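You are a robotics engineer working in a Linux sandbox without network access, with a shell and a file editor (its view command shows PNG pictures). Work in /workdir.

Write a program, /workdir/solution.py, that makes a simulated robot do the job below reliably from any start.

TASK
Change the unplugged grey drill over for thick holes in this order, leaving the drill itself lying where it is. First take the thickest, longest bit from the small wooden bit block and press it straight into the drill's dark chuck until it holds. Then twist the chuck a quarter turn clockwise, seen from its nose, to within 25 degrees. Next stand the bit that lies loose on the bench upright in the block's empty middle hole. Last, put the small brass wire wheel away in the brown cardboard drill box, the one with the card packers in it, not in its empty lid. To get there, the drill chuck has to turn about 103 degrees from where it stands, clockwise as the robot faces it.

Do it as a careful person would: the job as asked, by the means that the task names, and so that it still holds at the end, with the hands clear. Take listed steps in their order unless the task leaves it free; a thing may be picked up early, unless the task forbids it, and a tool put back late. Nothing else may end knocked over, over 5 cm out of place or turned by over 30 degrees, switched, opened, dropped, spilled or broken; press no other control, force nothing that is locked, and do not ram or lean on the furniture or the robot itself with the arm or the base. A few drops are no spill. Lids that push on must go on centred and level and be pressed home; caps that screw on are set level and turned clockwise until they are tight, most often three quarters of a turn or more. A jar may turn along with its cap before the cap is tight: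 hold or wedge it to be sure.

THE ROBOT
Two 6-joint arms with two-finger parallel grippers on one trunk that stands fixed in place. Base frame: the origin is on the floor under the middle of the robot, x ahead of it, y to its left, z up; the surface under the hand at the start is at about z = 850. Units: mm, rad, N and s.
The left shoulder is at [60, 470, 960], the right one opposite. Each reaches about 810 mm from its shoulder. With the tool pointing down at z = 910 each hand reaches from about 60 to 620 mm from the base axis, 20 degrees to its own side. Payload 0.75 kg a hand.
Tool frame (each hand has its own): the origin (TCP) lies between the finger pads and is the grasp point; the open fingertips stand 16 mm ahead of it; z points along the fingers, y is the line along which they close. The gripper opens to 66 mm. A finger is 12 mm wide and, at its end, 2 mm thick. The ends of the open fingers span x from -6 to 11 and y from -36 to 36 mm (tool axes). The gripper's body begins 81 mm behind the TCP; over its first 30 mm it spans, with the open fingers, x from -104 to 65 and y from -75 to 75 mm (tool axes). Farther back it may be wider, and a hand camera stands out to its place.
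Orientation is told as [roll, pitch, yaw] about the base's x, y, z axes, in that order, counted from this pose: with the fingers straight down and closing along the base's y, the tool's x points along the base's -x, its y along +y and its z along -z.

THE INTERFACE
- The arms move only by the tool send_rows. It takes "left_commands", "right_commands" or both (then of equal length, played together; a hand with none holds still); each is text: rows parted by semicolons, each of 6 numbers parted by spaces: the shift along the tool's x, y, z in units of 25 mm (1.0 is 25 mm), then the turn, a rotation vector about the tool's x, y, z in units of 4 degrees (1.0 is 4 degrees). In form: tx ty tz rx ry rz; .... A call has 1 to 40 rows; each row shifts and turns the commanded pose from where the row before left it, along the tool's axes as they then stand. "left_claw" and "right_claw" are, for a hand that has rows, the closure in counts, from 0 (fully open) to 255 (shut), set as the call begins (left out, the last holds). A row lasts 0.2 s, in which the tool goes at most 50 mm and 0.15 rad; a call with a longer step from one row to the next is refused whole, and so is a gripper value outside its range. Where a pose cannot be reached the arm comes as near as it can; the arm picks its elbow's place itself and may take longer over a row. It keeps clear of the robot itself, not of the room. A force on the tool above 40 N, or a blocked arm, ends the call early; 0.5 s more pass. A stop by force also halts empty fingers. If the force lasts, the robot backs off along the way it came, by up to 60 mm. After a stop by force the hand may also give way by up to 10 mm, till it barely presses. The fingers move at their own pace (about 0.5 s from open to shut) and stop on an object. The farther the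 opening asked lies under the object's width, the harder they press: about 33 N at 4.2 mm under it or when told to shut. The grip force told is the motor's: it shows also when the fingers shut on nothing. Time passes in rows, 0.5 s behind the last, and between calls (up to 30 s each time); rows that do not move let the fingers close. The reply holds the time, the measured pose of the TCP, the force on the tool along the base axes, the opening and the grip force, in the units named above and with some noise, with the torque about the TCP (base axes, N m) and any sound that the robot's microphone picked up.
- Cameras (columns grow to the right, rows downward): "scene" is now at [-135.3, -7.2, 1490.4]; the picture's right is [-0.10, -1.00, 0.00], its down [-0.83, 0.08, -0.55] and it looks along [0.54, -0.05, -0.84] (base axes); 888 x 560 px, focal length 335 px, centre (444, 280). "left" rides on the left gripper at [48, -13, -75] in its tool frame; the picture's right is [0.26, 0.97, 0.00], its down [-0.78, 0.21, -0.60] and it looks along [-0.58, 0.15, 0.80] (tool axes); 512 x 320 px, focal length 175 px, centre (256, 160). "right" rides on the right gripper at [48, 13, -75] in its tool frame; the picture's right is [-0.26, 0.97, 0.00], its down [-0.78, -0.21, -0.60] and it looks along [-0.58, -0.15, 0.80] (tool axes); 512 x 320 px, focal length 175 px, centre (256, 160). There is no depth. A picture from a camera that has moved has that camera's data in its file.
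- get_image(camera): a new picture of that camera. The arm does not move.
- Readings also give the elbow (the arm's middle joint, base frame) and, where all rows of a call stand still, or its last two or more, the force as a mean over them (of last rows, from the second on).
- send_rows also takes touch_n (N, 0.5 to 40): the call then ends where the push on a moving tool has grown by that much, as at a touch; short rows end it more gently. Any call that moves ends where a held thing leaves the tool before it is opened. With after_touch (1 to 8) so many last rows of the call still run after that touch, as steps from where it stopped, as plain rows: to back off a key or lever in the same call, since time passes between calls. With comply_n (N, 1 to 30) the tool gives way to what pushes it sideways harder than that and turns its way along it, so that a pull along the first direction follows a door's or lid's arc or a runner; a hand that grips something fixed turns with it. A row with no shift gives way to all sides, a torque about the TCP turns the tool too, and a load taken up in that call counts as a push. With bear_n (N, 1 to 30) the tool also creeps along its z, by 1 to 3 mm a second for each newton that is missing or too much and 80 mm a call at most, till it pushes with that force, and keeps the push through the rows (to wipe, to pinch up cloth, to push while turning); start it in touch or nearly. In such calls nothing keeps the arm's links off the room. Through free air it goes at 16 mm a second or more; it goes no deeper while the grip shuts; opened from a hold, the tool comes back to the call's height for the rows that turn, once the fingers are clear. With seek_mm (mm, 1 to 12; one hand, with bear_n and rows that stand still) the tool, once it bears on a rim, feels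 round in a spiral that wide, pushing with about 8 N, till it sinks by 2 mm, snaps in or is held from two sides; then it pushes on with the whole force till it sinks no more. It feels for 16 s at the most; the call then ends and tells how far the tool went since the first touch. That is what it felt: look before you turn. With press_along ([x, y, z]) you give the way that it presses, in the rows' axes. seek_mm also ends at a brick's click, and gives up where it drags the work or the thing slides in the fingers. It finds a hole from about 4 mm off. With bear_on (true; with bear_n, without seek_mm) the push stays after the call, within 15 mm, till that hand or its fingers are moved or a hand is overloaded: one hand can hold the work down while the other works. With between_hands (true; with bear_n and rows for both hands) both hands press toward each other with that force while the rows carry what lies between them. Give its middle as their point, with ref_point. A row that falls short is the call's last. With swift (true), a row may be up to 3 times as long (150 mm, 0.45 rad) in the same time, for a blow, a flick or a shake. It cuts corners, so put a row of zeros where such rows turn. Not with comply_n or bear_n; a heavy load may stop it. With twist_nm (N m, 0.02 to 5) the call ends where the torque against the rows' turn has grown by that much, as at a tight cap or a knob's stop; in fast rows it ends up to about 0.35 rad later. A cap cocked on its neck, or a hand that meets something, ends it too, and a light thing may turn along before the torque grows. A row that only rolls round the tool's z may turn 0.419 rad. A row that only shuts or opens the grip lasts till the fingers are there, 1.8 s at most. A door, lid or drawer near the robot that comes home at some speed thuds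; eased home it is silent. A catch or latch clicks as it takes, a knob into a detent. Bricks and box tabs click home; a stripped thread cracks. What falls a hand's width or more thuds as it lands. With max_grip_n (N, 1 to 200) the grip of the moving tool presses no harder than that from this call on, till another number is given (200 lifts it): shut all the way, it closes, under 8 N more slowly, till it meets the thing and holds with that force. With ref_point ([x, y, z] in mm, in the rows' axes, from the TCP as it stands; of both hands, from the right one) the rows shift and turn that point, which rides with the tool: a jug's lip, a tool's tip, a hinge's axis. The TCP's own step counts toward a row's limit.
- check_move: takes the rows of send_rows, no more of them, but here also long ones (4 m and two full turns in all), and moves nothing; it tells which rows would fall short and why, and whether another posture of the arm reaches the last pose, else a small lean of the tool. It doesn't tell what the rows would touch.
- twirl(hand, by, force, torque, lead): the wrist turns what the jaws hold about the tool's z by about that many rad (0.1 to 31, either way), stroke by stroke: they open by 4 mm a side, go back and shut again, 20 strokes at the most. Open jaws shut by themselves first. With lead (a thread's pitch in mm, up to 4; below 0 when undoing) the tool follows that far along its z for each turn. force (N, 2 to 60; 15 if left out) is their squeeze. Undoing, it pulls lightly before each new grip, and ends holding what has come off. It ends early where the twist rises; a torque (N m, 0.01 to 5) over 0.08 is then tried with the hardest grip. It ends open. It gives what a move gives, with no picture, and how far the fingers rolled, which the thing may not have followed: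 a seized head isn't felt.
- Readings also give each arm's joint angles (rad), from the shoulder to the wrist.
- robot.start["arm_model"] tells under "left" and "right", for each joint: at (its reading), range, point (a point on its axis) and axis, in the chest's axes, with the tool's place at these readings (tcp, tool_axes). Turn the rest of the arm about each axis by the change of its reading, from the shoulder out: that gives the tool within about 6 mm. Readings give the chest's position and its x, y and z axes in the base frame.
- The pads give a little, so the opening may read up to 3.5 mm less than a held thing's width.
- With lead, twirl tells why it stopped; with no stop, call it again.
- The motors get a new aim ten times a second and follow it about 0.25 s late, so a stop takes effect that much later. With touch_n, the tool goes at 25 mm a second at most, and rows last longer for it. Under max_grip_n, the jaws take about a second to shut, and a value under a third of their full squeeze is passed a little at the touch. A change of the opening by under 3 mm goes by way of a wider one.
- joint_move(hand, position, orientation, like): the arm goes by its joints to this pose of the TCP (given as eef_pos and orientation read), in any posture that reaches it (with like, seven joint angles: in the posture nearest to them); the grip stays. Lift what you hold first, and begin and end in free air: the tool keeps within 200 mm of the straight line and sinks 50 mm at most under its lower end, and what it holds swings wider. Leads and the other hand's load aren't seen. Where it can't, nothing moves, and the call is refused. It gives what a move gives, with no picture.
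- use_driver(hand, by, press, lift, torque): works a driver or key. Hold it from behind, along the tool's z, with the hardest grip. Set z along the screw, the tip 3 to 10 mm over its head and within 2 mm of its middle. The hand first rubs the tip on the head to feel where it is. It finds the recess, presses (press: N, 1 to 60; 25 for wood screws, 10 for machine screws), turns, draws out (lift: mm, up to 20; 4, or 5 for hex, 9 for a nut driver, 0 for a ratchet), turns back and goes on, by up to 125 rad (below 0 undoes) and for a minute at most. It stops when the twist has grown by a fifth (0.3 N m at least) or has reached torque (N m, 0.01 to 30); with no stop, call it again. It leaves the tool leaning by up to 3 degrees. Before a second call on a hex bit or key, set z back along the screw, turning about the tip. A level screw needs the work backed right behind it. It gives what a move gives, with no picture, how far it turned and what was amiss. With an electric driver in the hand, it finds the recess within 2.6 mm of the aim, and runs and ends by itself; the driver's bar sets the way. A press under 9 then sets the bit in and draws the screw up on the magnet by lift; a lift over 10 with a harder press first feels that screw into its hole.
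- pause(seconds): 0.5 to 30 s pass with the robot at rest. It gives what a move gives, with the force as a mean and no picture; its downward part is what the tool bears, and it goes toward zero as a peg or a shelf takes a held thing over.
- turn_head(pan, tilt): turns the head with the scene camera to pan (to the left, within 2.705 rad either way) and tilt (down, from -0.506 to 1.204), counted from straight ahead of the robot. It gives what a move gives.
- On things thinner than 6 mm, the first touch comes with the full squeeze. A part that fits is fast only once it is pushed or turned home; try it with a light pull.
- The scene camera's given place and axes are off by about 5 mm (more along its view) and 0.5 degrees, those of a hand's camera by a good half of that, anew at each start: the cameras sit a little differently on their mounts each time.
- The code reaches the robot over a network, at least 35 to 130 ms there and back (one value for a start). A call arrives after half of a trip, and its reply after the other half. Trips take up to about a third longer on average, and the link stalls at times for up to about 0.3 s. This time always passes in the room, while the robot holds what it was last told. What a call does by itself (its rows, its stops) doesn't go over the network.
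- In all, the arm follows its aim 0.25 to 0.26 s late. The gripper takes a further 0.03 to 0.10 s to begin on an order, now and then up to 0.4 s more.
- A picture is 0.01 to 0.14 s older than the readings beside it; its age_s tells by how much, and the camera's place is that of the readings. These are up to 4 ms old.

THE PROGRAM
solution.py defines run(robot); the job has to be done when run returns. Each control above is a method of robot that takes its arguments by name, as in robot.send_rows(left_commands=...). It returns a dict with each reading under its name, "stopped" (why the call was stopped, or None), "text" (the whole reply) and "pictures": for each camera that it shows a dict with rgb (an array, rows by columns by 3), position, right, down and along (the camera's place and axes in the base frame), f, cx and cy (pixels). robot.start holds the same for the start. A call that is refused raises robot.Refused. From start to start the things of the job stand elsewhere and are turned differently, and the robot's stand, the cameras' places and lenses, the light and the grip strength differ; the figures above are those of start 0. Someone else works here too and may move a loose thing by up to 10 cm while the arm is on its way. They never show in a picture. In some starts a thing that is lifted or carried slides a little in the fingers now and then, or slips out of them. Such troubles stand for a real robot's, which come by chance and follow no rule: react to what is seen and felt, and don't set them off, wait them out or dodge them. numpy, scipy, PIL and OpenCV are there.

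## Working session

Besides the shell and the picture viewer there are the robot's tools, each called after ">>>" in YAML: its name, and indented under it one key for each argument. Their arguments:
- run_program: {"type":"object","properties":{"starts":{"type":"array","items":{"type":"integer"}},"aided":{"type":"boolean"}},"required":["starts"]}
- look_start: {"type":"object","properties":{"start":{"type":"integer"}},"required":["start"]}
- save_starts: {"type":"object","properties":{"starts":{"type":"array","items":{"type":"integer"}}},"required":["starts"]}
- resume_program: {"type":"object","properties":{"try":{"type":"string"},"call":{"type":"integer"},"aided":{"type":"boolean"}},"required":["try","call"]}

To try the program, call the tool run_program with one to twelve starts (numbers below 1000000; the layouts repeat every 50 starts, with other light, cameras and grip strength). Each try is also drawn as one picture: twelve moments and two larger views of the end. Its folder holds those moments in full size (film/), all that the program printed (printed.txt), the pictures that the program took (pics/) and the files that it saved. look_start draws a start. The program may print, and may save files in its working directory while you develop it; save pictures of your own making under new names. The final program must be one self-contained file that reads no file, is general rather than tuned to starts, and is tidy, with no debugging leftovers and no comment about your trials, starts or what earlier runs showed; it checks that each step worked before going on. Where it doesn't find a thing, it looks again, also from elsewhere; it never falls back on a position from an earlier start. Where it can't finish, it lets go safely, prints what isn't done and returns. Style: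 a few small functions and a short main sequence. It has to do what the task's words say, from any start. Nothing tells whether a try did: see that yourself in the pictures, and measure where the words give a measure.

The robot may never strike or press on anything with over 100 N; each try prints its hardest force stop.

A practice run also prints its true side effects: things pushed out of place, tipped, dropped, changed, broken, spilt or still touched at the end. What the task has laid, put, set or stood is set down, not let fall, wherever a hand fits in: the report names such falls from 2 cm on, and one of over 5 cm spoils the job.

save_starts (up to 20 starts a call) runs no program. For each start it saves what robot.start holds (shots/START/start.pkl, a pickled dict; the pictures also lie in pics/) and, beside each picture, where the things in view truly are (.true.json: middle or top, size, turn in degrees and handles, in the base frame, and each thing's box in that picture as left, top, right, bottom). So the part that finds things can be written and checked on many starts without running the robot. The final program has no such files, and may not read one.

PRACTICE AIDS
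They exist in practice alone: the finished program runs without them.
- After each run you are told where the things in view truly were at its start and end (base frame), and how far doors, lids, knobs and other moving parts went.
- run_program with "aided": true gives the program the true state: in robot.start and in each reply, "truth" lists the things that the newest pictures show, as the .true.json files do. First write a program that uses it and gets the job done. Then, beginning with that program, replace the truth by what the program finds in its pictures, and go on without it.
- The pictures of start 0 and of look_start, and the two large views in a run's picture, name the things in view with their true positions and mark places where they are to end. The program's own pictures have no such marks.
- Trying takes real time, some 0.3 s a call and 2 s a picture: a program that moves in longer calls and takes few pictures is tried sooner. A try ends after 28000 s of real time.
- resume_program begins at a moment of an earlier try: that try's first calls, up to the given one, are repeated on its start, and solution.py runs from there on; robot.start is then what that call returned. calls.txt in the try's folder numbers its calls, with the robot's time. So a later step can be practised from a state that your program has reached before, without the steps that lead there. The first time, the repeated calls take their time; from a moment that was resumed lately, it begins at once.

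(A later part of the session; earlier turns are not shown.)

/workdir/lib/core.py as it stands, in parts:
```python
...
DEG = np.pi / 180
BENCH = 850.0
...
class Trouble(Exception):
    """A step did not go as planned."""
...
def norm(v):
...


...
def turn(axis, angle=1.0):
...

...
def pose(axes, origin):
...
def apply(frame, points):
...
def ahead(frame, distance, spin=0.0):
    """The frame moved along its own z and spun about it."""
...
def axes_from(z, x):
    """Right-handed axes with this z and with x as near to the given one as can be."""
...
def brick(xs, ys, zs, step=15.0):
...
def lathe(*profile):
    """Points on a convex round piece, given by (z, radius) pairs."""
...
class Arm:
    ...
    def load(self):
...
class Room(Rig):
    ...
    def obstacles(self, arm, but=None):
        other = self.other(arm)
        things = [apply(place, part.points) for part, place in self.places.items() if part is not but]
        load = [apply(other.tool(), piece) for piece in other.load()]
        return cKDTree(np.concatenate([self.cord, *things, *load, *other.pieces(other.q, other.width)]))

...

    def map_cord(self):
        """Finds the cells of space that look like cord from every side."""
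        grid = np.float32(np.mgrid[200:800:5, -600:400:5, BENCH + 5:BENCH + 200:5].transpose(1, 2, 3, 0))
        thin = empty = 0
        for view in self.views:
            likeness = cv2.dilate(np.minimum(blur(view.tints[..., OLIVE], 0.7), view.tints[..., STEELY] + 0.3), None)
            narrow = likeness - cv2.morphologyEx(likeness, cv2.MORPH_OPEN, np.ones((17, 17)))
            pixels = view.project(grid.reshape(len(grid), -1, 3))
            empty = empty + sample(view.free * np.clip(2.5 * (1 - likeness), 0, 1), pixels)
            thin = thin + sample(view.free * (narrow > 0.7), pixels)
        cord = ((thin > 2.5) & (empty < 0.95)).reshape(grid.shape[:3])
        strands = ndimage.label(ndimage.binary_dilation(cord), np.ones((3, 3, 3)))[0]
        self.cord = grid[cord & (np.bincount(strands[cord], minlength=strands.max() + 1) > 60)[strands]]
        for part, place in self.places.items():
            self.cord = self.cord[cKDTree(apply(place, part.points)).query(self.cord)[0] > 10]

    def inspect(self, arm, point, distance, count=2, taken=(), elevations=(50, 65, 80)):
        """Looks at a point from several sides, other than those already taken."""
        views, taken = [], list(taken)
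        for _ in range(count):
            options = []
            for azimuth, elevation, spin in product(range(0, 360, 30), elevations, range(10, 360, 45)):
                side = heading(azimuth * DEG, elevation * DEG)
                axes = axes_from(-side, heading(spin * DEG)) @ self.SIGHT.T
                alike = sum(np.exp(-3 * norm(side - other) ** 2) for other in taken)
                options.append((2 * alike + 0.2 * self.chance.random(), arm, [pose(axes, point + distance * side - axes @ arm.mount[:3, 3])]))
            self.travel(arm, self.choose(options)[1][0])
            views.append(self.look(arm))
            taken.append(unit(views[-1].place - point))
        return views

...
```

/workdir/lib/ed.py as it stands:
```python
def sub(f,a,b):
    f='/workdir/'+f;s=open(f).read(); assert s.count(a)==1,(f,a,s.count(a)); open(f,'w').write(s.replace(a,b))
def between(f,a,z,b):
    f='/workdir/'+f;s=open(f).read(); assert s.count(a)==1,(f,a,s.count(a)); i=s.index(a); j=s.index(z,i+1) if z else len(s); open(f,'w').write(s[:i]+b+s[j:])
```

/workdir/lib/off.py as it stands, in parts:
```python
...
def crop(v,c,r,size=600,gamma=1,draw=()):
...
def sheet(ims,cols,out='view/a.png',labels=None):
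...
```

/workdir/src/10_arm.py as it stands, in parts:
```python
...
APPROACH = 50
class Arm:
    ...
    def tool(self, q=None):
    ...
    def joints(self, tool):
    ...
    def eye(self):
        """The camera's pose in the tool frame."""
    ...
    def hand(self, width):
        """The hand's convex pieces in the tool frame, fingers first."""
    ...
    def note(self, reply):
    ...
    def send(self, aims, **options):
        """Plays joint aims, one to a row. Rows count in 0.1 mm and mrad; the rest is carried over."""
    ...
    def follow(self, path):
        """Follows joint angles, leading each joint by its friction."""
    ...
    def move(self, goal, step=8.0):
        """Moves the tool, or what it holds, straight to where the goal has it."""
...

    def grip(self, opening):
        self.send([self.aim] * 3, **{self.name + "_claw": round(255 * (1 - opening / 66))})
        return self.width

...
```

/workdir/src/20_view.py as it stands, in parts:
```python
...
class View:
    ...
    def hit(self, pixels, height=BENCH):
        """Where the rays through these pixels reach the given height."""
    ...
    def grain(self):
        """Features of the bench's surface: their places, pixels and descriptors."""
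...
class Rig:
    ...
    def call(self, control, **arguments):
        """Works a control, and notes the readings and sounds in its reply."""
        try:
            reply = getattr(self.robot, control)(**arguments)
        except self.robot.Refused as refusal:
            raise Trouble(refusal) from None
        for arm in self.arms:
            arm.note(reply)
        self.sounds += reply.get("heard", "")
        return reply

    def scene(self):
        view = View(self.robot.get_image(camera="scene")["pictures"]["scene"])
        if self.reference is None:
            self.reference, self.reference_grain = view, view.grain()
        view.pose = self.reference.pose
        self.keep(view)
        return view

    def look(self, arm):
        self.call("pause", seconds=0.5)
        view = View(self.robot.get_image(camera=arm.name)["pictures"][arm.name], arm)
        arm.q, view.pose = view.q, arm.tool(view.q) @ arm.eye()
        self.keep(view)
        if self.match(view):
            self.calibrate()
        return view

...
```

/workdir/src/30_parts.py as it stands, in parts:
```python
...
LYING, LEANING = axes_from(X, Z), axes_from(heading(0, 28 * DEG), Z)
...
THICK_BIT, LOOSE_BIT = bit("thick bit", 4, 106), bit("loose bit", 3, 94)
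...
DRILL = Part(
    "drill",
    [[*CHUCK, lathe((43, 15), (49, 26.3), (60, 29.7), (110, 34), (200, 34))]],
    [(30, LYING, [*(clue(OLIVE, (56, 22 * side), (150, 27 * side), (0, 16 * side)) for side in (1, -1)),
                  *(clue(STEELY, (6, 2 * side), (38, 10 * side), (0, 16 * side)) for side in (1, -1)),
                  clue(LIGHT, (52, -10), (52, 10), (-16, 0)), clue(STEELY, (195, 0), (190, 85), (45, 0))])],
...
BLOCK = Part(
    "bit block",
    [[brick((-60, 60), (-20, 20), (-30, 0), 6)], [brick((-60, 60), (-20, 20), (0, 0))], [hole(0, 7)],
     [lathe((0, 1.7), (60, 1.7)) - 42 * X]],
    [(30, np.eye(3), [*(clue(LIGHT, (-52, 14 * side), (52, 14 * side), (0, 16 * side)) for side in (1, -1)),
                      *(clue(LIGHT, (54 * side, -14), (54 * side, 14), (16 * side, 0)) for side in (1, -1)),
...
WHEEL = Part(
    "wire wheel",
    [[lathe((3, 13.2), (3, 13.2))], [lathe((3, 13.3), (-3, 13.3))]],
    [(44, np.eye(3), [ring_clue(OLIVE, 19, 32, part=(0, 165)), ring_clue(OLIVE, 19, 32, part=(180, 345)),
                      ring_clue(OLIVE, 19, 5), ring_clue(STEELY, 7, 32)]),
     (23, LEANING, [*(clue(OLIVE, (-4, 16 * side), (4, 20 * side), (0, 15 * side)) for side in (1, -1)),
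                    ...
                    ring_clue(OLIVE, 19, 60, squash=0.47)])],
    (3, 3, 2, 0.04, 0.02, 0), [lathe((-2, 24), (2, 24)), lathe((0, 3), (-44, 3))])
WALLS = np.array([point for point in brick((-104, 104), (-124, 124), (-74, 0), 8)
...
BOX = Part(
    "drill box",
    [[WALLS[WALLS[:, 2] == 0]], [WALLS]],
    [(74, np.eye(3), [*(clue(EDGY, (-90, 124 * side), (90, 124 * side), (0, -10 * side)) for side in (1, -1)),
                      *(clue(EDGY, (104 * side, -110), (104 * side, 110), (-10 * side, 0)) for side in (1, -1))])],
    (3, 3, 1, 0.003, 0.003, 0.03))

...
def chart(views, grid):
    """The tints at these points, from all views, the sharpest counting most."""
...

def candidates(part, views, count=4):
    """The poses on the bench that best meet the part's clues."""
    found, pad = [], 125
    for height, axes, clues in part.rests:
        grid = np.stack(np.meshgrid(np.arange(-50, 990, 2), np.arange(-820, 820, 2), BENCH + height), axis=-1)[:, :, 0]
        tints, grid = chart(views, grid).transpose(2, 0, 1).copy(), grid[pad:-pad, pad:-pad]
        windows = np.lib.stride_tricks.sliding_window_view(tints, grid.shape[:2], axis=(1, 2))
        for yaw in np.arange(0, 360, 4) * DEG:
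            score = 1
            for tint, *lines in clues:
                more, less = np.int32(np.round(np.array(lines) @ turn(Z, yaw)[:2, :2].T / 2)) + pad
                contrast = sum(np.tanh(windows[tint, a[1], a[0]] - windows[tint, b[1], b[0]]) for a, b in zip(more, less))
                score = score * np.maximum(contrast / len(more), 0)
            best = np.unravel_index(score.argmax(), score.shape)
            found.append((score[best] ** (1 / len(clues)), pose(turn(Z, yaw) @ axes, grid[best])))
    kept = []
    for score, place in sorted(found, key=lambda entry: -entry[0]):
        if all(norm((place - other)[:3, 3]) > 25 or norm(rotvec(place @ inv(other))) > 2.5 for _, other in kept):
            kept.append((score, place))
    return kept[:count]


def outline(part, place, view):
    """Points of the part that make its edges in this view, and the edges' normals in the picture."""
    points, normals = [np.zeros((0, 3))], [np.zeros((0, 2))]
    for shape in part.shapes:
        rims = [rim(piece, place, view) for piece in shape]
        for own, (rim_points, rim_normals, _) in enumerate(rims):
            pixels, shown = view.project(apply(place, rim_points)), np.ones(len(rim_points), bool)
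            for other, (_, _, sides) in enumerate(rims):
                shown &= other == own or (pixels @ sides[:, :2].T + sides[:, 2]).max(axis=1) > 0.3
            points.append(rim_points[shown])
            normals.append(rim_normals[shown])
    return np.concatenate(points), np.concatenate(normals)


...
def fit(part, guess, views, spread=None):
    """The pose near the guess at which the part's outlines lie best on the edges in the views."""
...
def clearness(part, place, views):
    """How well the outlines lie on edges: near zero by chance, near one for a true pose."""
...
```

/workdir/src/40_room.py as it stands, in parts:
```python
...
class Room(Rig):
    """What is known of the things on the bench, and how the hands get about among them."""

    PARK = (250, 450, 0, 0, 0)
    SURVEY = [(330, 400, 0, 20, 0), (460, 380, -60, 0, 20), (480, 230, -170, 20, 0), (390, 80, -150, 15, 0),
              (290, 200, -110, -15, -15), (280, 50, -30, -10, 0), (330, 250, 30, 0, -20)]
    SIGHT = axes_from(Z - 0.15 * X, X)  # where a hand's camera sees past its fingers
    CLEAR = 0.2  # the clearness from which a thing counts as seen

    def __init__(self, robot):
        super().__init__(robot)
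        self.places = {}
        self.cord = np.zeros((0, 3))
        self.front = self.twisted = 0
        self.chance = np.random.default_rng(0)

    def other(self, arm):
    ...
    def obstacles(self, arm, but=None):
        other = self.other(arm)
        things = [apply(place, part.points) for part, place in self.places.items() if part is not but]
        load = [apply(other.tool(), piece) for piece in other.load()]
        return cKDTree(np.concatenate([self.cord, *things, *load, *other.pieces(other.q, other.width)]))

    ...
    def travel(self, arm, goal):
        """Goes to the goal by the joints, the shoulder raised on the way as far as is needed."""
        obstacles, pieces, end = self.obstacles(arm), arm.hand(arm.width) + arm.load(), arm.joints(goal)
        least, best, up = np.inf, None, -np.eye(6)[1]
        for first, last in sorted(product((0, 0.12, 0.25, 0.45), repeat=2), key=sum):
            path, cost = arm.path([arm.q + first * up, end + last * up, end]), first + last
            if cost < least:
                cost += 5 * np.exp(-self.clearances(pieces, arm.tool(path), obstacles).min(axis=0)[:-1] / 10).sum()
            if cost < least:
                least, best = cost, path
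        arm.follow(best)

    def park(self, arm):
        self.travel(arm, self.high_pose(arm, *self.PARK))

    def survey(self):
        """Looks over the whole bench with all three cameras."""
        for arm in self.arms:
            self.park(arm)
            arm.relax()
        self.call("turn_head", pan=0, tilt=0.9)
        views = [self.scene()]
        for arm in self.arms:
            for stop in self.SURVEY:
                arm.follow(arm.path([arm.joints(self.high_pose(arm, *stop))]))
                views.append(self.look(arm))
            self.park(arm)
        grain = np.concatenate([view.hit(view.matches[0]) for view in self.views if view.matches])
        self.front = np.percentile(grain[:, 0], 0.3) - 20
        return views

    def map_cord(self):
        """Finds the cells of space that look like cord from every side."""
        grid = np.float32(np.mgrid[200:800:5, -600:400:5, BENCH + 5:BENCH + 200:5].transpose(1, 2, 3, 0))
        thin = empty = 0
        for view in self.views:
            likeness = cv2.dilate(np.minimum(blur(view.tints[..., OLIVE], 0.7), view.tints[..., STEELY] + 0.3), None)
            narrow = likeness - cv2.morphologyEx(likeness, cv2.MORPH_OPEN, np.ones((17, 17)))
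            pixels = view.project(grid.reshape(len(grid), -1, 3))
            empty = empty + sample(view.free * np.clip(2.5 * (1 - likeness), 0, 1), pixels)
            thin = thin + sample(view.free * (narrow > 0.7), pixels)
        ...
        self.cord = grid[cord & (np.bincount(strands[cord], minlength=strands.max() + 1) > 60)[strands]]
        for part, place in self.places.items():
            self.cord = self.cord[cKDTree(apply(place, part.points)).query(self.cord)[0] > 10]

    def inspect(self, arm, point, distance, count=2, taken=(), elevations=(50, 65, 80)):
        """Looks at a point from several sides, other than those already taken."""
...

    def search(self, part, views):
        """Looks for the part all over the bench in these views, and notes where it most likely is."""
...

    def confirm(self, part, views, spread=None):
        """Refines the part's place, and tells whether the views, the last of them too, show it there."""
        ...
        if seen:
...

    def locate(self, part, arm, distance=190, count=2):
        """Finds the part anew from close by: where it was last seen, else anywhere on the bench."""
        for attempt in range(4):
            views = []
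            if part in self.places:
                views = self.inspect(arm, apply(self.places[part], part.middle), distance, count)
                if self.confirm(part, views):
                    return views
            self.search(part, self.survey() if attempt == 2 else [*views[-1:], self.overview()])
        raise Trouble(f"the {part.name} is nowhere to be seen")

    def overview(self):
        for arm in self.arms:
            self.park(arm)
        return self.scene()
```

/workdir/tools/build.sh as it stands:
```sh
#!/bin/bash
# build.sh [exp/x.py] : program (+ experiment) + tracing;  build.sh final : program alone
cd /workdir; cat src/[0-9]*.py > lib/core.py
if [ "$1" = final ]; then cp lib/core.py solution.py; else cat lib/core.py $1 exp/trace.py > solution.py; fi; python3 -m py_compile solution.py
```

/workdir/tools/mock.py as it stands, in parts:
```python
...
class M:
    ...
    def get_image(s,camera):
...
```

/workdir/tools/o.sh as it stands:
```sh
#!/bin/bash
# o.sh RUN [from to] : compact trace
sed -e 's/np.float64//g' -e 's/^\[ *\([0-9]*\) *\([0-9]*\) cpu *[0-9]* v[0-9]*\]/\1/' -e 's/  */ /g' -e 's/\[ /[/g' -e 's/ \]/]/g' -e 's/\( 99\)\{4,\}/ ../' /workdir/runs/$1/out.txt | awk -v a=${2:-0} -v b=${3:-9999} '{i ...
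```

View /workdir/view/a.png

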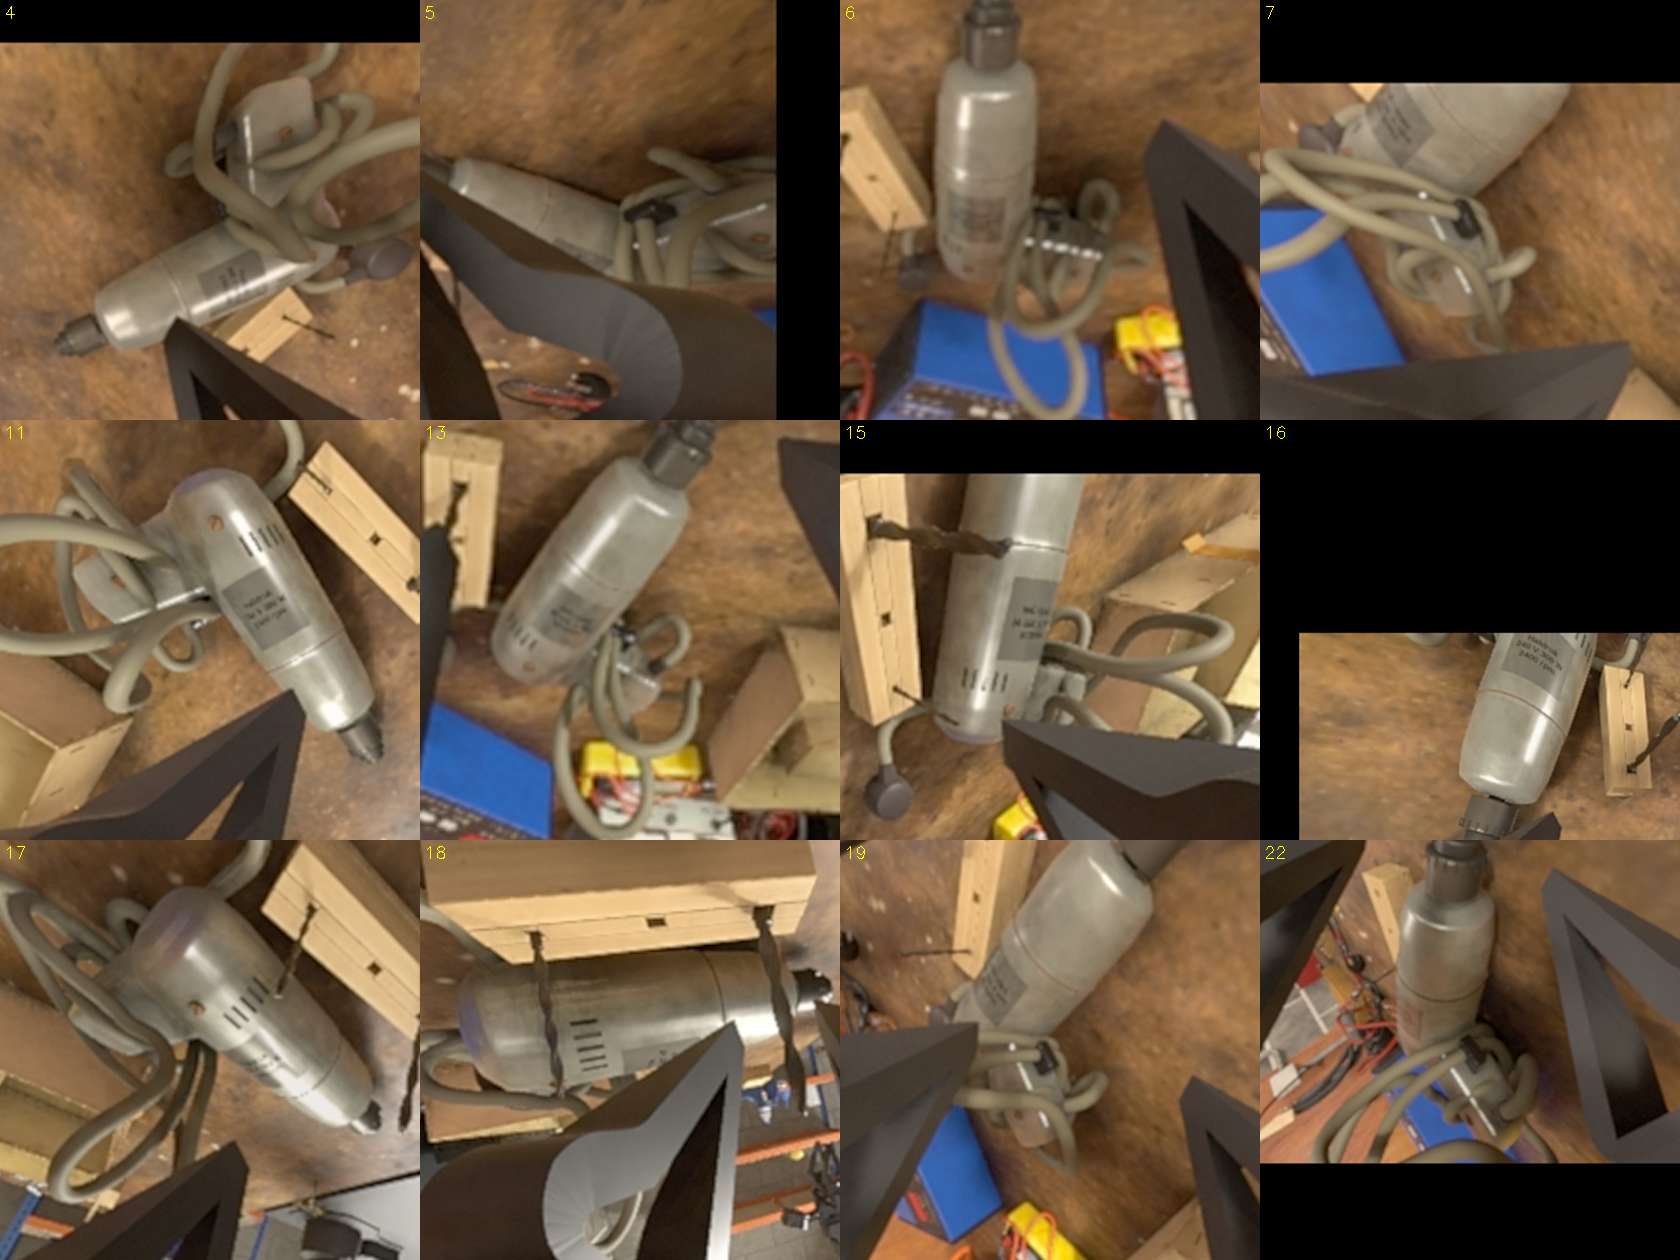

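```bash
cd /workdir; cat exp/trace.py; python3 - <<'E'
import pickle
D=pickle.load(open('runs/021_start16/log.pkl','rb'))
for n in('get_image','pause'):
    r=[r for m,k,r in D['log'] if m==n][3];print(n,[k for k in r]);
print([(i,n,r['heard']) for i,(n,k,r) in enumerate(D['log']) if 'heard' in r])
print([(i,r['stopped']) for i,(n,k,r) in enumerate(D['log']) if r['stopped']][:1])
E
tools/o.sh 021_start16 193 246; ls runs/021_start16 | head; sed -n 100,108p runs/021_start16/calls.txt | cut -c1-150
```

```text
# ======================= dev tracing (not part of the program) =======================
import sys;sys.path.insert(0,'/workdir/lib')
import devtrace
run=devtrace.install(globals())
get_image ['stopped', 'text', 'taken', 'truth']
pause ['stopped', 'text', 'time', 'left_eef_pos', 'left_orientation', 'left_force', 'left_mean force', 'left_ft_torque', 'left_width', 'left_grip_force', 'left_joint angles', 'left_elbow', 'right_eef_pos', 'right_orientation', 'right_force', 'right_mean force', 'right_ft_torque', 'right_width', 'right_grip_force', 'right_joint angles', 'right_elbow', 'chest position', 'chest axes', 'head pan, tilt', 'truth']
[(120, 'send_rows', 'snap'), (328, 'send_rows', 'click')]
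[(213, 'stopped in row 10 (right hand): the held thing left the tool; the commanded pose is now the measured one')]
193 fit#42 drill [350.9 37.5 874.5] d [-1. -1.3 -0.3] c 0.64 [0.42 0.76] err [-1.1 0.4 1.1]
193 fit#43 thick bit [363.9 37.1 875.3] d [-0.3 0.3 0.] c 0.46 [0.54 0.34] err [-0.8 0.6 0.9]
193 DONE twist_chuck thick [312 37 869] 82.0 96 drill [379 37 876] -94.5 medium [316 -180 853] -90.0 90 drill [461 -96 865] -178.0 0 wire [256 264 874
199 fit#44 loose bit [360.4 -180. 852.8] d [-0.4 0.4 0.4] c 0.53 [0.54 0.5] err [-2.6 0.5 -0.2]
199 choose take right clear [0 0 37 37 78 52 99 99] q [1.05 0.32 1.82 -0.48 0.86 -1.91] []
203 fit#45 loose bit [360.4 -179.8 852.6] d [-0.2 -0.2 0.] c 0.58 [0.55 0.51 0.62] err [-2.6 0.6 -0.6]
212 settle right 8 [0.1 -0.4 -1.4] 
213 grip right 4.8
 [call 214 send_rows stopped: stopped in row 10 (right hand): the held thing left the tool; the commanded pose is now the measured one]
Trying to stand the loose bit in the block's middle hole: the right arm was stopped (stopped in row 10 (right hand): the held thing left the tool; the
218 let go left drill [379 37 876] -94.5 twisted 98.8
222 let go right drill [379 37 876] -94.5 twisted 98.8
225 fit#46 loose bit [361.4 -179.3 853.] d [-0. -0.7 -2.6] c 0.60 [0.6] err [-2.6 -0.4 -0.]
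225 fit#47 loose bit [269.8 -179.5 853.] d [-0. 0.5 0.2] c 0.60 [0.6] err [-0.2 -0.5 -0.]
225 fit#48 loose bit [664.8 55.4 853.] d [0. 1.7 0.7] c 0.36 [0.36] err [391.2 252.3 0.]
225 fit#49 loose bit [580.1 -439.6 853.] d [0. -0.5 -2.1] c 0.46 [0.46] err [306.4 -242.3 0.]
231 fit#50 loose bit [361.8 -178.5 853.] d [0. -0.7 0.5] c 0.53 [0.52 0.52] err [-2.2 0.1 -0.]
231 choose take right clear [-1 -1 25 25 53 28 98 88] q [1.25 0.3 1.99 -1.04 0.82 -1.31] []
235 fit#51 loose bit [361.7 -178.7 853.] d [0. 0.2 -0.1] c 0.52 [0.51 0.53 0.48] err [-2.3 0.1 -0.1]
244 settle right 8 [0.2 -0.8 -1.1] 
245 grip right 5.0
246 choose stand_loose_bit right clear [44 47 56 72 55 60 99 99 47] q [1.36 0.36 1.97 -1.43 0.57 -0.55] []
calls.txt
film
film.png
log.pkl
out.txt
pics
printed.txt
solution.py
100 181.7 s joint_move
101 182.5 s joint_move
102 183.3 s joint_move
103 184.2 s joint_move
104 185.0 s joint_move
105 185.8 s joint_move
106 186.6 s send_rows
107 187.7 s pause
108 187.8 s get_image
```

```bash
cd /workdir; cp -r src /tmp/src_021; cat > /tmp/e.py <<'E'
import sys;sys.path.insert(0,'/workdir/lib')
from ed import *
between('src/10_arm.py','    def grip(self, opening):',None,'''    def grip(self, opening, force=200):
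        """Sets the fingers, which lets go of what they held, and tells how wide they then stand."""
        self.held = None
        self.send([self.aim] * 3, max_grip_n=force, **{self.name + "_claw": round(255 * (1 - opening / 66))})
        return self.width

    def withdraw(self):
        self.move(ahead(self.tool(), -APPROACH))
''')
f='src/20_view.py'
sub(f,'''        for arm in self.arms:
            arm.note(reply)
''','''        for arm in self.arms:
            if arm.name + "_eef_pos" in reply:
                arm.note(reply)
''')
sub(f,'self.robot.get_image(camera="scene")','self.call("get_image", camera="scene")')
sub(f,'self.robot.get_image(camera=arm.name)','self.call("get_image", camera=arm.name)')
f='src/30_parts.py'
sub(f,'[lathe((3, 13.3), (-3, 13.3))]],','[lathe((3, 13.3), (-4, 13.3)), lathe((-4, 3), (-44, 3))]],')
sub(f,'[lathe((-2, 24), (2, 24)), lathe((0, 3), (-44, 3))])','[lathe((-2, 24), (2, 24))])')
sub(f,'(3, 3, 1, 0.003, 0.003, 0.03))','(3, 3, 1, 0.003, 0.003, 0.03), [brick((-104, 104), (-124, 124), (-74, -74))])')
sub(f,'''def candidates(part, views, count=4):
    """The poses on the bench that best meet the part's clues."""''','''def candidates(part, views, before=(), count=6):
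    """The poses on the bench that best meet the part's clues, leaving out what was there before."""''')
sub(f,'''        tints, grid = chart(views, grid).transpose(2, 0, 1).copy(), grid[pad:-pad, pad:-pad]
''','''        tints = (chart(views, grid) - chart(before, grid)).transpose(2, 0, 1).copy()
        grid = grid[pad:-pad, pad:-pad]
''')
sub(f,'''def outline(part, place, view):''','''def tumbles(part, place, eye):
    """Other poses of a fallen part that look much like this one from afar."""
    if part is WHEEL:
        spot = place[:3, 3] + (eye - place[:3, 3]) * (BENCH + 23 - place[2, 3]) / (eye[2] - place[2, 3])
        return pose(turn(Z, np.arange(0, 360, 15) * DEG) @ LEANING, spot)
    if part not in (THICK_BIT, LOOSE_BIT):
        return []
    ends = apply(place, [0 * Z, -part.length * Z])
    raised = [ends + (eye - ends) * (rise / (eye - ends)[:, 2])[:, None] for rise in product(range(0, 61, 12), repeat=2)]
    return [ahead(pose(axes_from(a - b, Z), (a + b) / 2), part.length / 2) for a, b in raised]


def outline(part, place, view):''')
f='src/40_room.py'
sub(f,'CLEAR = 0.2 ','CLEAR = 0.23 ')
sub(f,'''        self.places = {}
        self.cord = np.zeros((0, 3))
''','''        self.places, self.seated = {}, set()
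        self.bare = self.clutter = self.cord = np.zeros((0, 3))
''')
sub(f,'np.concatenate([self.cord, *things,','np.concatenate([self.clutter, self.cord, *things,')
sub(f,'''        """Goes to the goal by the joints, the shoulder raised on the way as far as is needed."""
        obstacles, pieces, end = self.obstacles(arm), arm.hand(arm.width) + arm.load(), arm.joints(goal)
        least, best, up = np.inf, None, -np.eye(6)[1]
        for first, last in sorted(product((0, 0.12, 0.25, 0.45), repeat=2), key=sum):
            path, cost = arm.path([arm.q + first * up, end + last * up, end]), first + last
''','''        """Goes to the goal by the joints, the shoulder raised on the way as needed; if stopped, a little way back."""
        obstacles, pieces = self.obstacles(arm), arm.hand(arm.width) + arm.load()
        start, end, up = arm.q, arm.joints(goal), -np.eye(6)[1]
        least, best = np.inf, None
        for first, last in sorted(product((0, 0.12, 0.25, 0.45), repeat=2), key=sum):
            path, cost = arm.path([start + first * up, end + last * up, end]), first + last
''')
sub(f,'''        arm.follow(best)
''','''        try:
            arm.follow(best)
        except Trouble:
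            arm.follow(np.array([start, *best[:norm(best - arm.q).argmin()]])[:-4:-1])
            raise
''')
sub(f,'''        grain = np.concatenate([view.hit(view.matches[0]) for view in self.views if view.matches])
        self.front = np.percentile(grain[:, 0], 0.3) - 20
        return views
''','''        if min(sum(view.arm is arm for view in self.views if view.matches) for arm in self.arms) < 4:
            raise Trouble("the bench's grain cannot be made out")
        self.bare = np.concatenate([view.hit(view.matches[0]) for view in self.views if view.matches])
        self.front = np.percentile(self.bare[:, 0], 0.3) - 20
        return views

    def remoteness(self, points):
        """How far these points are, seen from above, from where the bench was seen bare."""
        return cKDTree(self.bare[:, :2]).query(points[:, :2])[0]

    def map_clutter(self):
        """Takes whatever is far from both bare bench and known things to be tall clutter."""
        cells = brick((self.front + 50, 900), (-850, 850), (BENCH, BENCH + 200), 25)
        known = np.concatenate([self.bare, *(apply(place, part.points) for part, place in self.places.items())])
        unknown = cells[cKDTree(known[:, :2]).query(cells[:, :2])[0] > 75]
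        self.clutter = cells[cKDTree(unknown).query(cells)[0] < 45]
''')
sub(f,'''        for part, place in self.places.items():
            self.cord =''','''        self.cord = self.cord[self.remoteness(self.cord) < 60]
        for part, place in self.places.items():
            self.cord =''')
between(f,'    def search(self, part, views):','    def confirm(','''    def search(self, part, views, before=()):
        """Looks for the part all over the bench in these views, and notes where it most likely is."""
        guesses = [(score, guess, part.spread) for score, guess in candidates(part, views, before)]
        if part in self.places:
            fallen = tumbles(part, self.places.pop(part), self.reference.place)
            guesses += [(0.5, guess, (4, 4, 6, 0.07, 0.06, 0)) for guess in fallen]
        others = cKDTree(np.concatenate([[Z], *(apply(place, other.points) for other, place in self.places.items())]))
        most = 0.45 * self.CLEAR
        for score, guess, spread in guesses:
            if score > most and self.remoteness(apply(guess, part.points)).min() < 40:
                place = fit(part, guess, views, spread)
                score *= clearness(part, place, views)
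                if score > most and np.median(others.query(apply(place, part.points))[0]) > 3:
                    most, self.places[part] = score, place

''')
between(f,'    def locate(','    def overview(','''    def locate(self, part, arm, distance=190, count=2):
        """Finds the part from close by: near where it was last, else where the scene has changed, else anywhere."""
        for look_afar in None, lambda: ([self.overview()], [self.reference]), lambda: (self.survey(), ()):
            if look_afar:
                self.places.pop(part, None)
                self.search(part, *look_afar())
            for _ in range(2):
                if part in self.places:
                    views = self.inspect(arm, apply(self.places[part], part.middle), distance, count)
                    if self.confirm(part, views):
                        return views
                    self.search(part, views)
        raise Trouble(f"the {part.name} is nowhere to be seen")

''')
E
python3 /tmp/e.py; tools/build.sh; cat > /tmp/t.py <<'E'
import sys,time;sys.path.insert(0,'/workdir/lib')
from off import *
ims=[]
for run in '020_start0 020_start2 021_start4 021_start16'.split():
    R,D=load(run);all_=R.views;V=R.views=all_[:15]
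    R.bare=np.concatenate([v.hit(v.matches[0]) for v in V if v.matches]);R.front=np.percentile(R.bare[:,0],.3)-20
    print(run,[sum(v.arm is a for v in V if v.matches) for a in R.arms])
    for p in DRILL,BLOCK,LOOSE_BIT,WHEEL,BOX:
        t=time.time();R.search(p,V);print('  ',p.name,R.places[p][:3,3],'c %.2f'%clearness(p,R.places[p],V),np.array([s for s,_ in candidates(p,V)]),'%.0f %.1fs'%(R.remoteness(apply(R.places[p],p.points)).min(),time.time()-t))
    R.map_clutter();R.map_cord()
    ims.append(crop(V[0],(444,280),444,888,.8,[(R.bare,(0,255,0)),(R.clutter[R.clutter[:,2]==BENCH],(0,0,255)),(R.cord[::6],(255,255,0))])[200:660])
sheet(ims,2)
E
timeout 550 python3 /tmp/t.py
```

```text
020_start0 [7, 7]
   drill [352.92 -61.08 873.97] c 0.67 [0.83 0.57 0.47 0.44 0.43 0.4 ] 6 2.4s
   bit block [ 482.13 -371.52  881.01] c 0.59 [0.91 0.9  0.64 0.64 0.61 0.5 ] 15 3.6s
   loose bit [ 367.67 -278.16  853.4 ] c 0.66 [0.87 0.86 0.65 0.63 0.6  0.58] 10 1.7s
   wire wheel [392.82 200.34 894.2 ] c 0.78 [0.88 0.88 0.71 0.69 0.65 0.65] 3 3.5s
   drill box [620.01 212.68 924.96] c 0.51 [0.87 0.87 0.47 0.47 0.47 0.47] 15 7.2s
020_start2 [7, 7]
   drill [370.03 -20.04 883.46] c 0.67 [0.84 0.66 0.54 0.5  0.49 0.48] 3 2.7s
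   bit block [ 369.24 -374.71  880.16] c 1.05 [0.93 0.93 0.88 0.88 0.62 0.53] 9 2.6s
   loose bit [ 361.57 -230.1   853.43] c 0.78 [0.89 0.88 0.72 0.64 0.62 0.6 ] 9 2.0s
   wire wheel [246.85 141.67 893.9 ] c 0.85 [0.9  0.9  0.79 0.75 0.74 0.71] 2 4.7s
   drill box [615.6  260.02 924.67] c 0.76 [0.93 0.93 0.48 0.48 0.47 0.47] 2 4.1s
021_start4 [7, 7]
   drill [411.47 -24.87 883.47] c 0.84 [0.85 0.51 0.49 0.47 0.47 0.44] 10 2.8s
   bit block [ 519.51 -150.57  879.97] c 0.67 [0.83 0.75 0.64 0.54 0.52 0.51] 9 3.4s
   loose bit [ 413.96 -234.56  853.04] c 0.72 [0.89 0.88 0.62 0.58 0.57 0.56] 1 1.9s
   wire wheel [396.18  88.95 893.89] c 0.67 [0.9  0.9  0.81 0.76 0.71 0.7 ] 2 5.0s
   drill box [669.48 254.26 924.9 ] c 0.68 [0.92 0.92 0.44 0.44 0.44 0.44] 11 3.9s
021_start16 [7, 7]
   drill [343.03  28.97 874.28] c 0.53 [0.83 0.49 0.48 0.42 0.41 0.41] 4 2.9s
   bit block [459.68 -95.71 880.69] c 0.55 [0.92 0.91 0.88 0.88 0.62 0.53] 6 5.1s
   loose bit [ 360.6  -179.78  853.15] c 0.67 [0.85 0.84 0.63 0.62 0.59 0.57] 5 2.3s
   wire wheel [255.29 264.53 894.32] c 0.62 [0.75 0.75 0.72 0.67 0.67 0.66] 12 5.4s
   drill box [616.58 307.74 925.83] c 0.45 [0.89 0.89 0.44 0.44 0.43 0.43] 3 8.7s
```

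View /workdir/view/a.png

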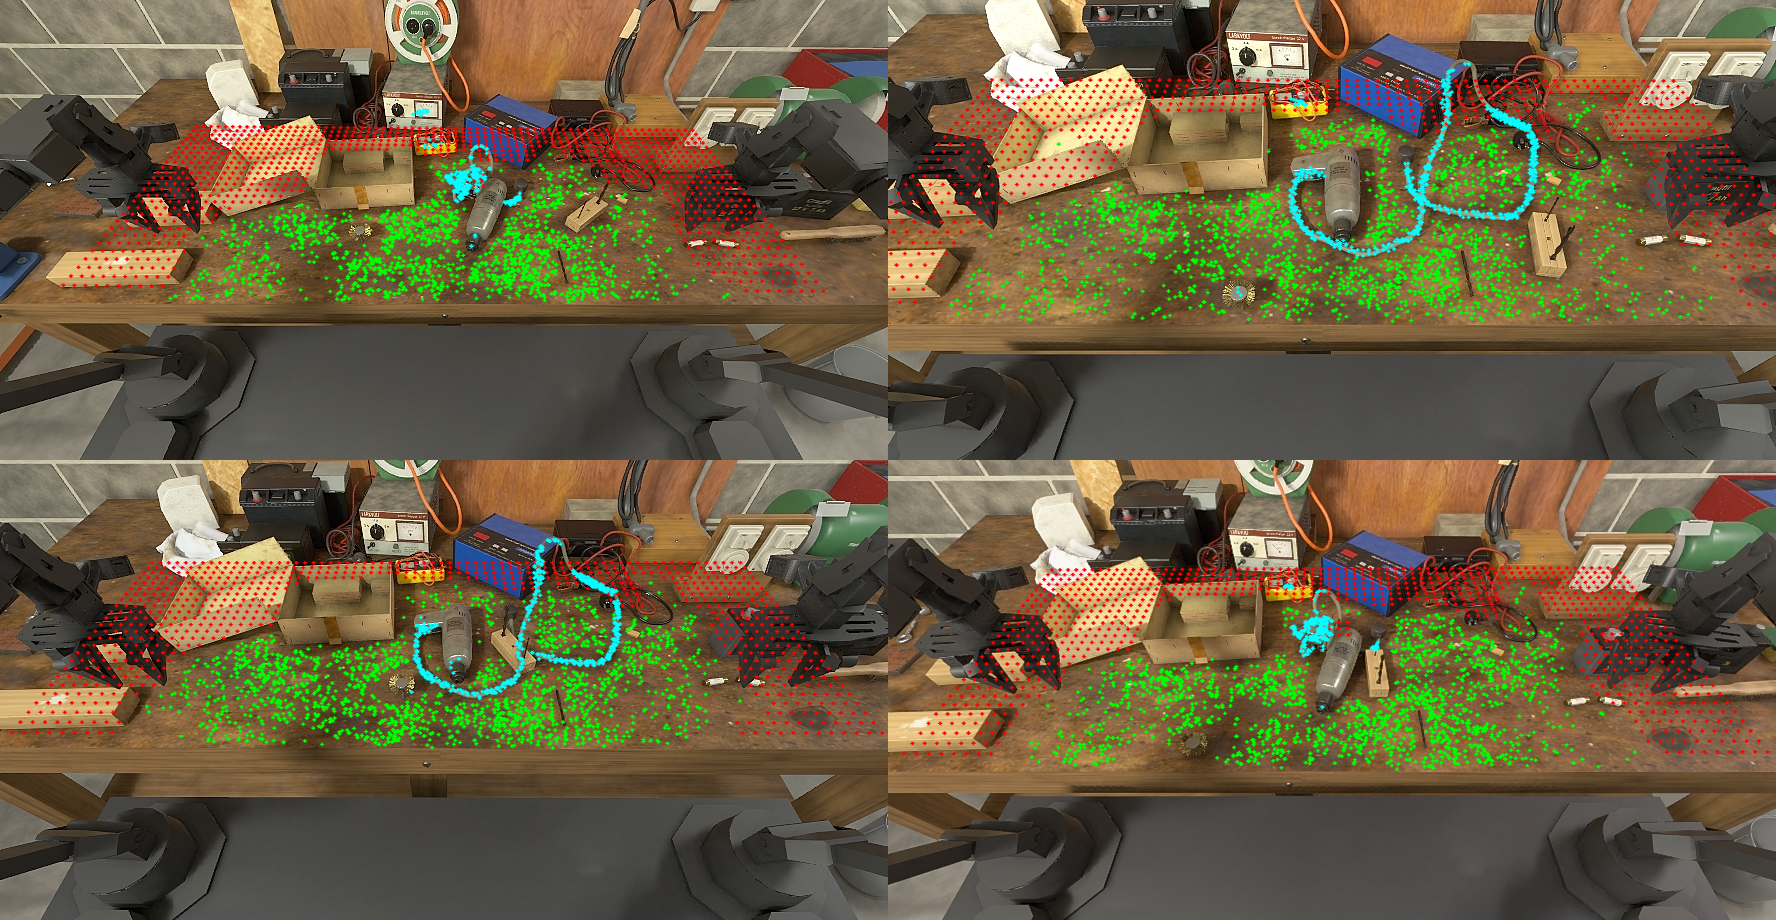

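```bash
cd /workdir; cat > /tmp/e.py <<'E'
import sys;sys.path.insert(0,'/workdir/lib')
from ed import *
f='src/40_room.py'
between(f,'    def remoteness(','    def map_cord','''    def points_of(self, parts):
        return [apply(place, part.points) for part, place in self.places.items() if part in parts]

    def remoteness(self, points, parts=()):
        """How far the points are, seen from above, from bare bench or from these parts."""
        return cKDTree(np.concatenate([self.bare, *self.points_of(parts)])[:, :2]).query(points[:, :2])[0]

    def map_clutter(self):
        """Takes whatever is far from both bare bench and known things to be tall clutter."""
        cells = brick((self.front + 50, 900), (-850, 850), (BENCH, BENCH + 200), 25)
        unknown = cells[self.remoteness(cells, self.places) > 75]
        self.clutter = cells[cKDTree(unknown).query(cells)[0] < 45]

''')
between(f,'        self.cord = grid[cord &','    def inspect','''        cord = grid[cord & (np.bincount(strands[cord], minlength=strands.max() + 1) > 60)[strands]]
        things = cKDTree(np.concatenate([self.clutter, *self.points_of(self.places)]))
        self.cord = cord[(things.query(cord)[0] > 10) & (self.remoteness(cord, [DRILL]) < 60)]

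''')
sub(f,'''        things = [apply(place, part.points) for part, place in self.places.items() if part is not but]
''','''        things = self.points_of(set(self.places) - {but})
''')
sub(f,'np.concatenate([[Z], *(apply(place, other.points) for other, place in self.places.items())])','np.concatenate([self.clutter, *self.points_of(self.places)])')
E
python3 /tmp/e.py; tools/build.sh; cat >> lib/off.py <<'E'
def ground(R):
    R.bare=np.concatenate([v.hit(v.matches[0]) for v in R.views[:15] if v.matches]);R.front=np.percentile(R.bare[:,0],.3)-20
def places_at(R,D,fitno):
    P={p.name:p for p in(DRILL,BLOCK,THICK_BIT,LOOSE_BIT,WHEEL,BOX)}
    for f in D['extra']['fits'][:fitno]:
        if f['by']=='confirm' and f['part'] in P:R.places[P[f['part']]]=f['result']
def drawn(v,part,place,r=70,size=400,gamma=.7):
    return crop(v,apply(place,part.middle),r,size,gamma,[(apply(place,outline(part,place,v)[0]),(0,255,0))])
E
cat > /tmp/t.py <<'E'
import sys,time;sys.path.insert(0,'/workdir/lib')
from off import *
import core
log=[];cl=core.clearness
def c2(p,pl,V): r=cl(p,pl,V);log.append(round(float(r),2));return r
core.clearness=c2
ims=[]
R,D=load('021_start16');ground(R);F=D['extra']['fits'];places_at(R,D,60);del R.places[LOOSE_BIT]
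S=[R.views[i] for i in F[61]['ids']];V=[R.views[i] for i in F[60]['ids']]
print([(round(float(s),2),apply(g,LOOSE_BIT.middle)[:2]) for s,g in candidates(LOOSE_BIT,S,[R.reference])])
R.search(LOOSE_BIT,S,[R.reference]);print(log);log.clear()
ims+=[drawn(S[0],LOOSE_BIT,R.places[LOOSE_BIT])];t=time.time()
R.search(LOOSE_BIT,V);print(log,time.time()-t,apply(R.places[LOOSE_BIT],LOOSE_BIT.middle),F[61]['truth']['medium drill bit']['centre']);log.clear()
ims+=[drawn(v,LOOSE_BIT,R.places[LOOSE_BIT]) for v in S+V]
for run,f in (('020_start0',80),('020_start2',49),('021_start4',47),('021_start4',48)):
    R,D=load(run);ground(R);F=D['extra']['fits'];V=[R.views[i] for i in F[f]['ids']];R.remoteness=lambda p:np.zeros(1)
    R.places[WHEEL]=F[f]['guess'];R.search(WHEEL,V);print(log);log.clear()
    if WHEEL in R.places: ims+=[drawn(v,WHEEL,R.places[WHEEL],50) for v in V]
sheet(ims,4)
E
timeout 550 python3 /tmp/t.py
```

```text
[(0.75, array([716.94,  75.12])), (0.59, array([664.89,  59.28])), (0.59, array([665.46,  59.46])), (0.58, array([675.06, 128.88])), (0.55, array([312.89,  38.72])), (0.55, array([311.11,  39.28]))]
[0.36, 0.26, 0.27, 0.21, 0.51, 0.53]
[0.45, 0.28, 0.53, 0.31, 0.23, 0.54, 0.19, 0.39, 0.36, 0.43, 0.39, -0.03, 0.36, 0.39, 0.4, 0.43, 0.19, 0.0, 0.38, 0.32, 0.38, 0.2, 0.26, 0.0, 0.23, 0.13, 0.2, 0.16, 0.0, 0.0, 0.11, 0.11, 0.15, 0.0, 0.0, 0.0, 0.08, 0.05, 0.13, 0.0, 0.0, 0.0] 1.5307118892669678 [ 624.02 -430.29  853.  ] [458.0, -130.0, 874.0]
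[0.08, 0.15, 0.2, 0.07, 0.05, -0.1, 0.02, 0.05, 0.06, 0.06, 0.42, 0.41, 0.22, 0.09, 0.05, 0.04, 0.12, 0.09, 0.11, 0.09, 0.13, 0.09, 0.07, 0.09, 0.07, 0.02, 0.02, 0.04, 0.01, 0.04]
[-0.08, 0.06, -0.1, 0.02, 0.07, 0.03, 0.1, 0.09, 0.12, 0.4, 0.51, 0.51, 0.23, 0.13, 0.09, 0.07, 0.1, 0.11, 0.17, 0.16, 0.15, 0.16, 0.1, 0.11, 0.13, 0.08, 0.13, 0.06, 0.11, 0.09]
[0.11, 0.26, 0.12, 0.15, 0.1, -0.09, 0.47, 0.47, 0.26, 0.13, 0.06, 0.11, 0.11, 0.09, 0.12, 0.12, 0.15, 0.23, 0.19, 0.09, 0.09, 0.16, 0.14, 0.05, 0.07, 0.11, 0.04, 0.04, 0.11, 0.31]
[0.27, 0.15, -0.12, 0.09, 0.12, 0.2, 0.33, 0.36, 0.33, 0.14, 0.07, 0.08, 0.08, 0.11, 0.14, 0.15, 0.15, 0.14, 0.14, 0.17, 0.14, 0.14, 0.12, 0.08, 0.08, 0.06, 0.05, 0.05, 0.05, 0.26]
```

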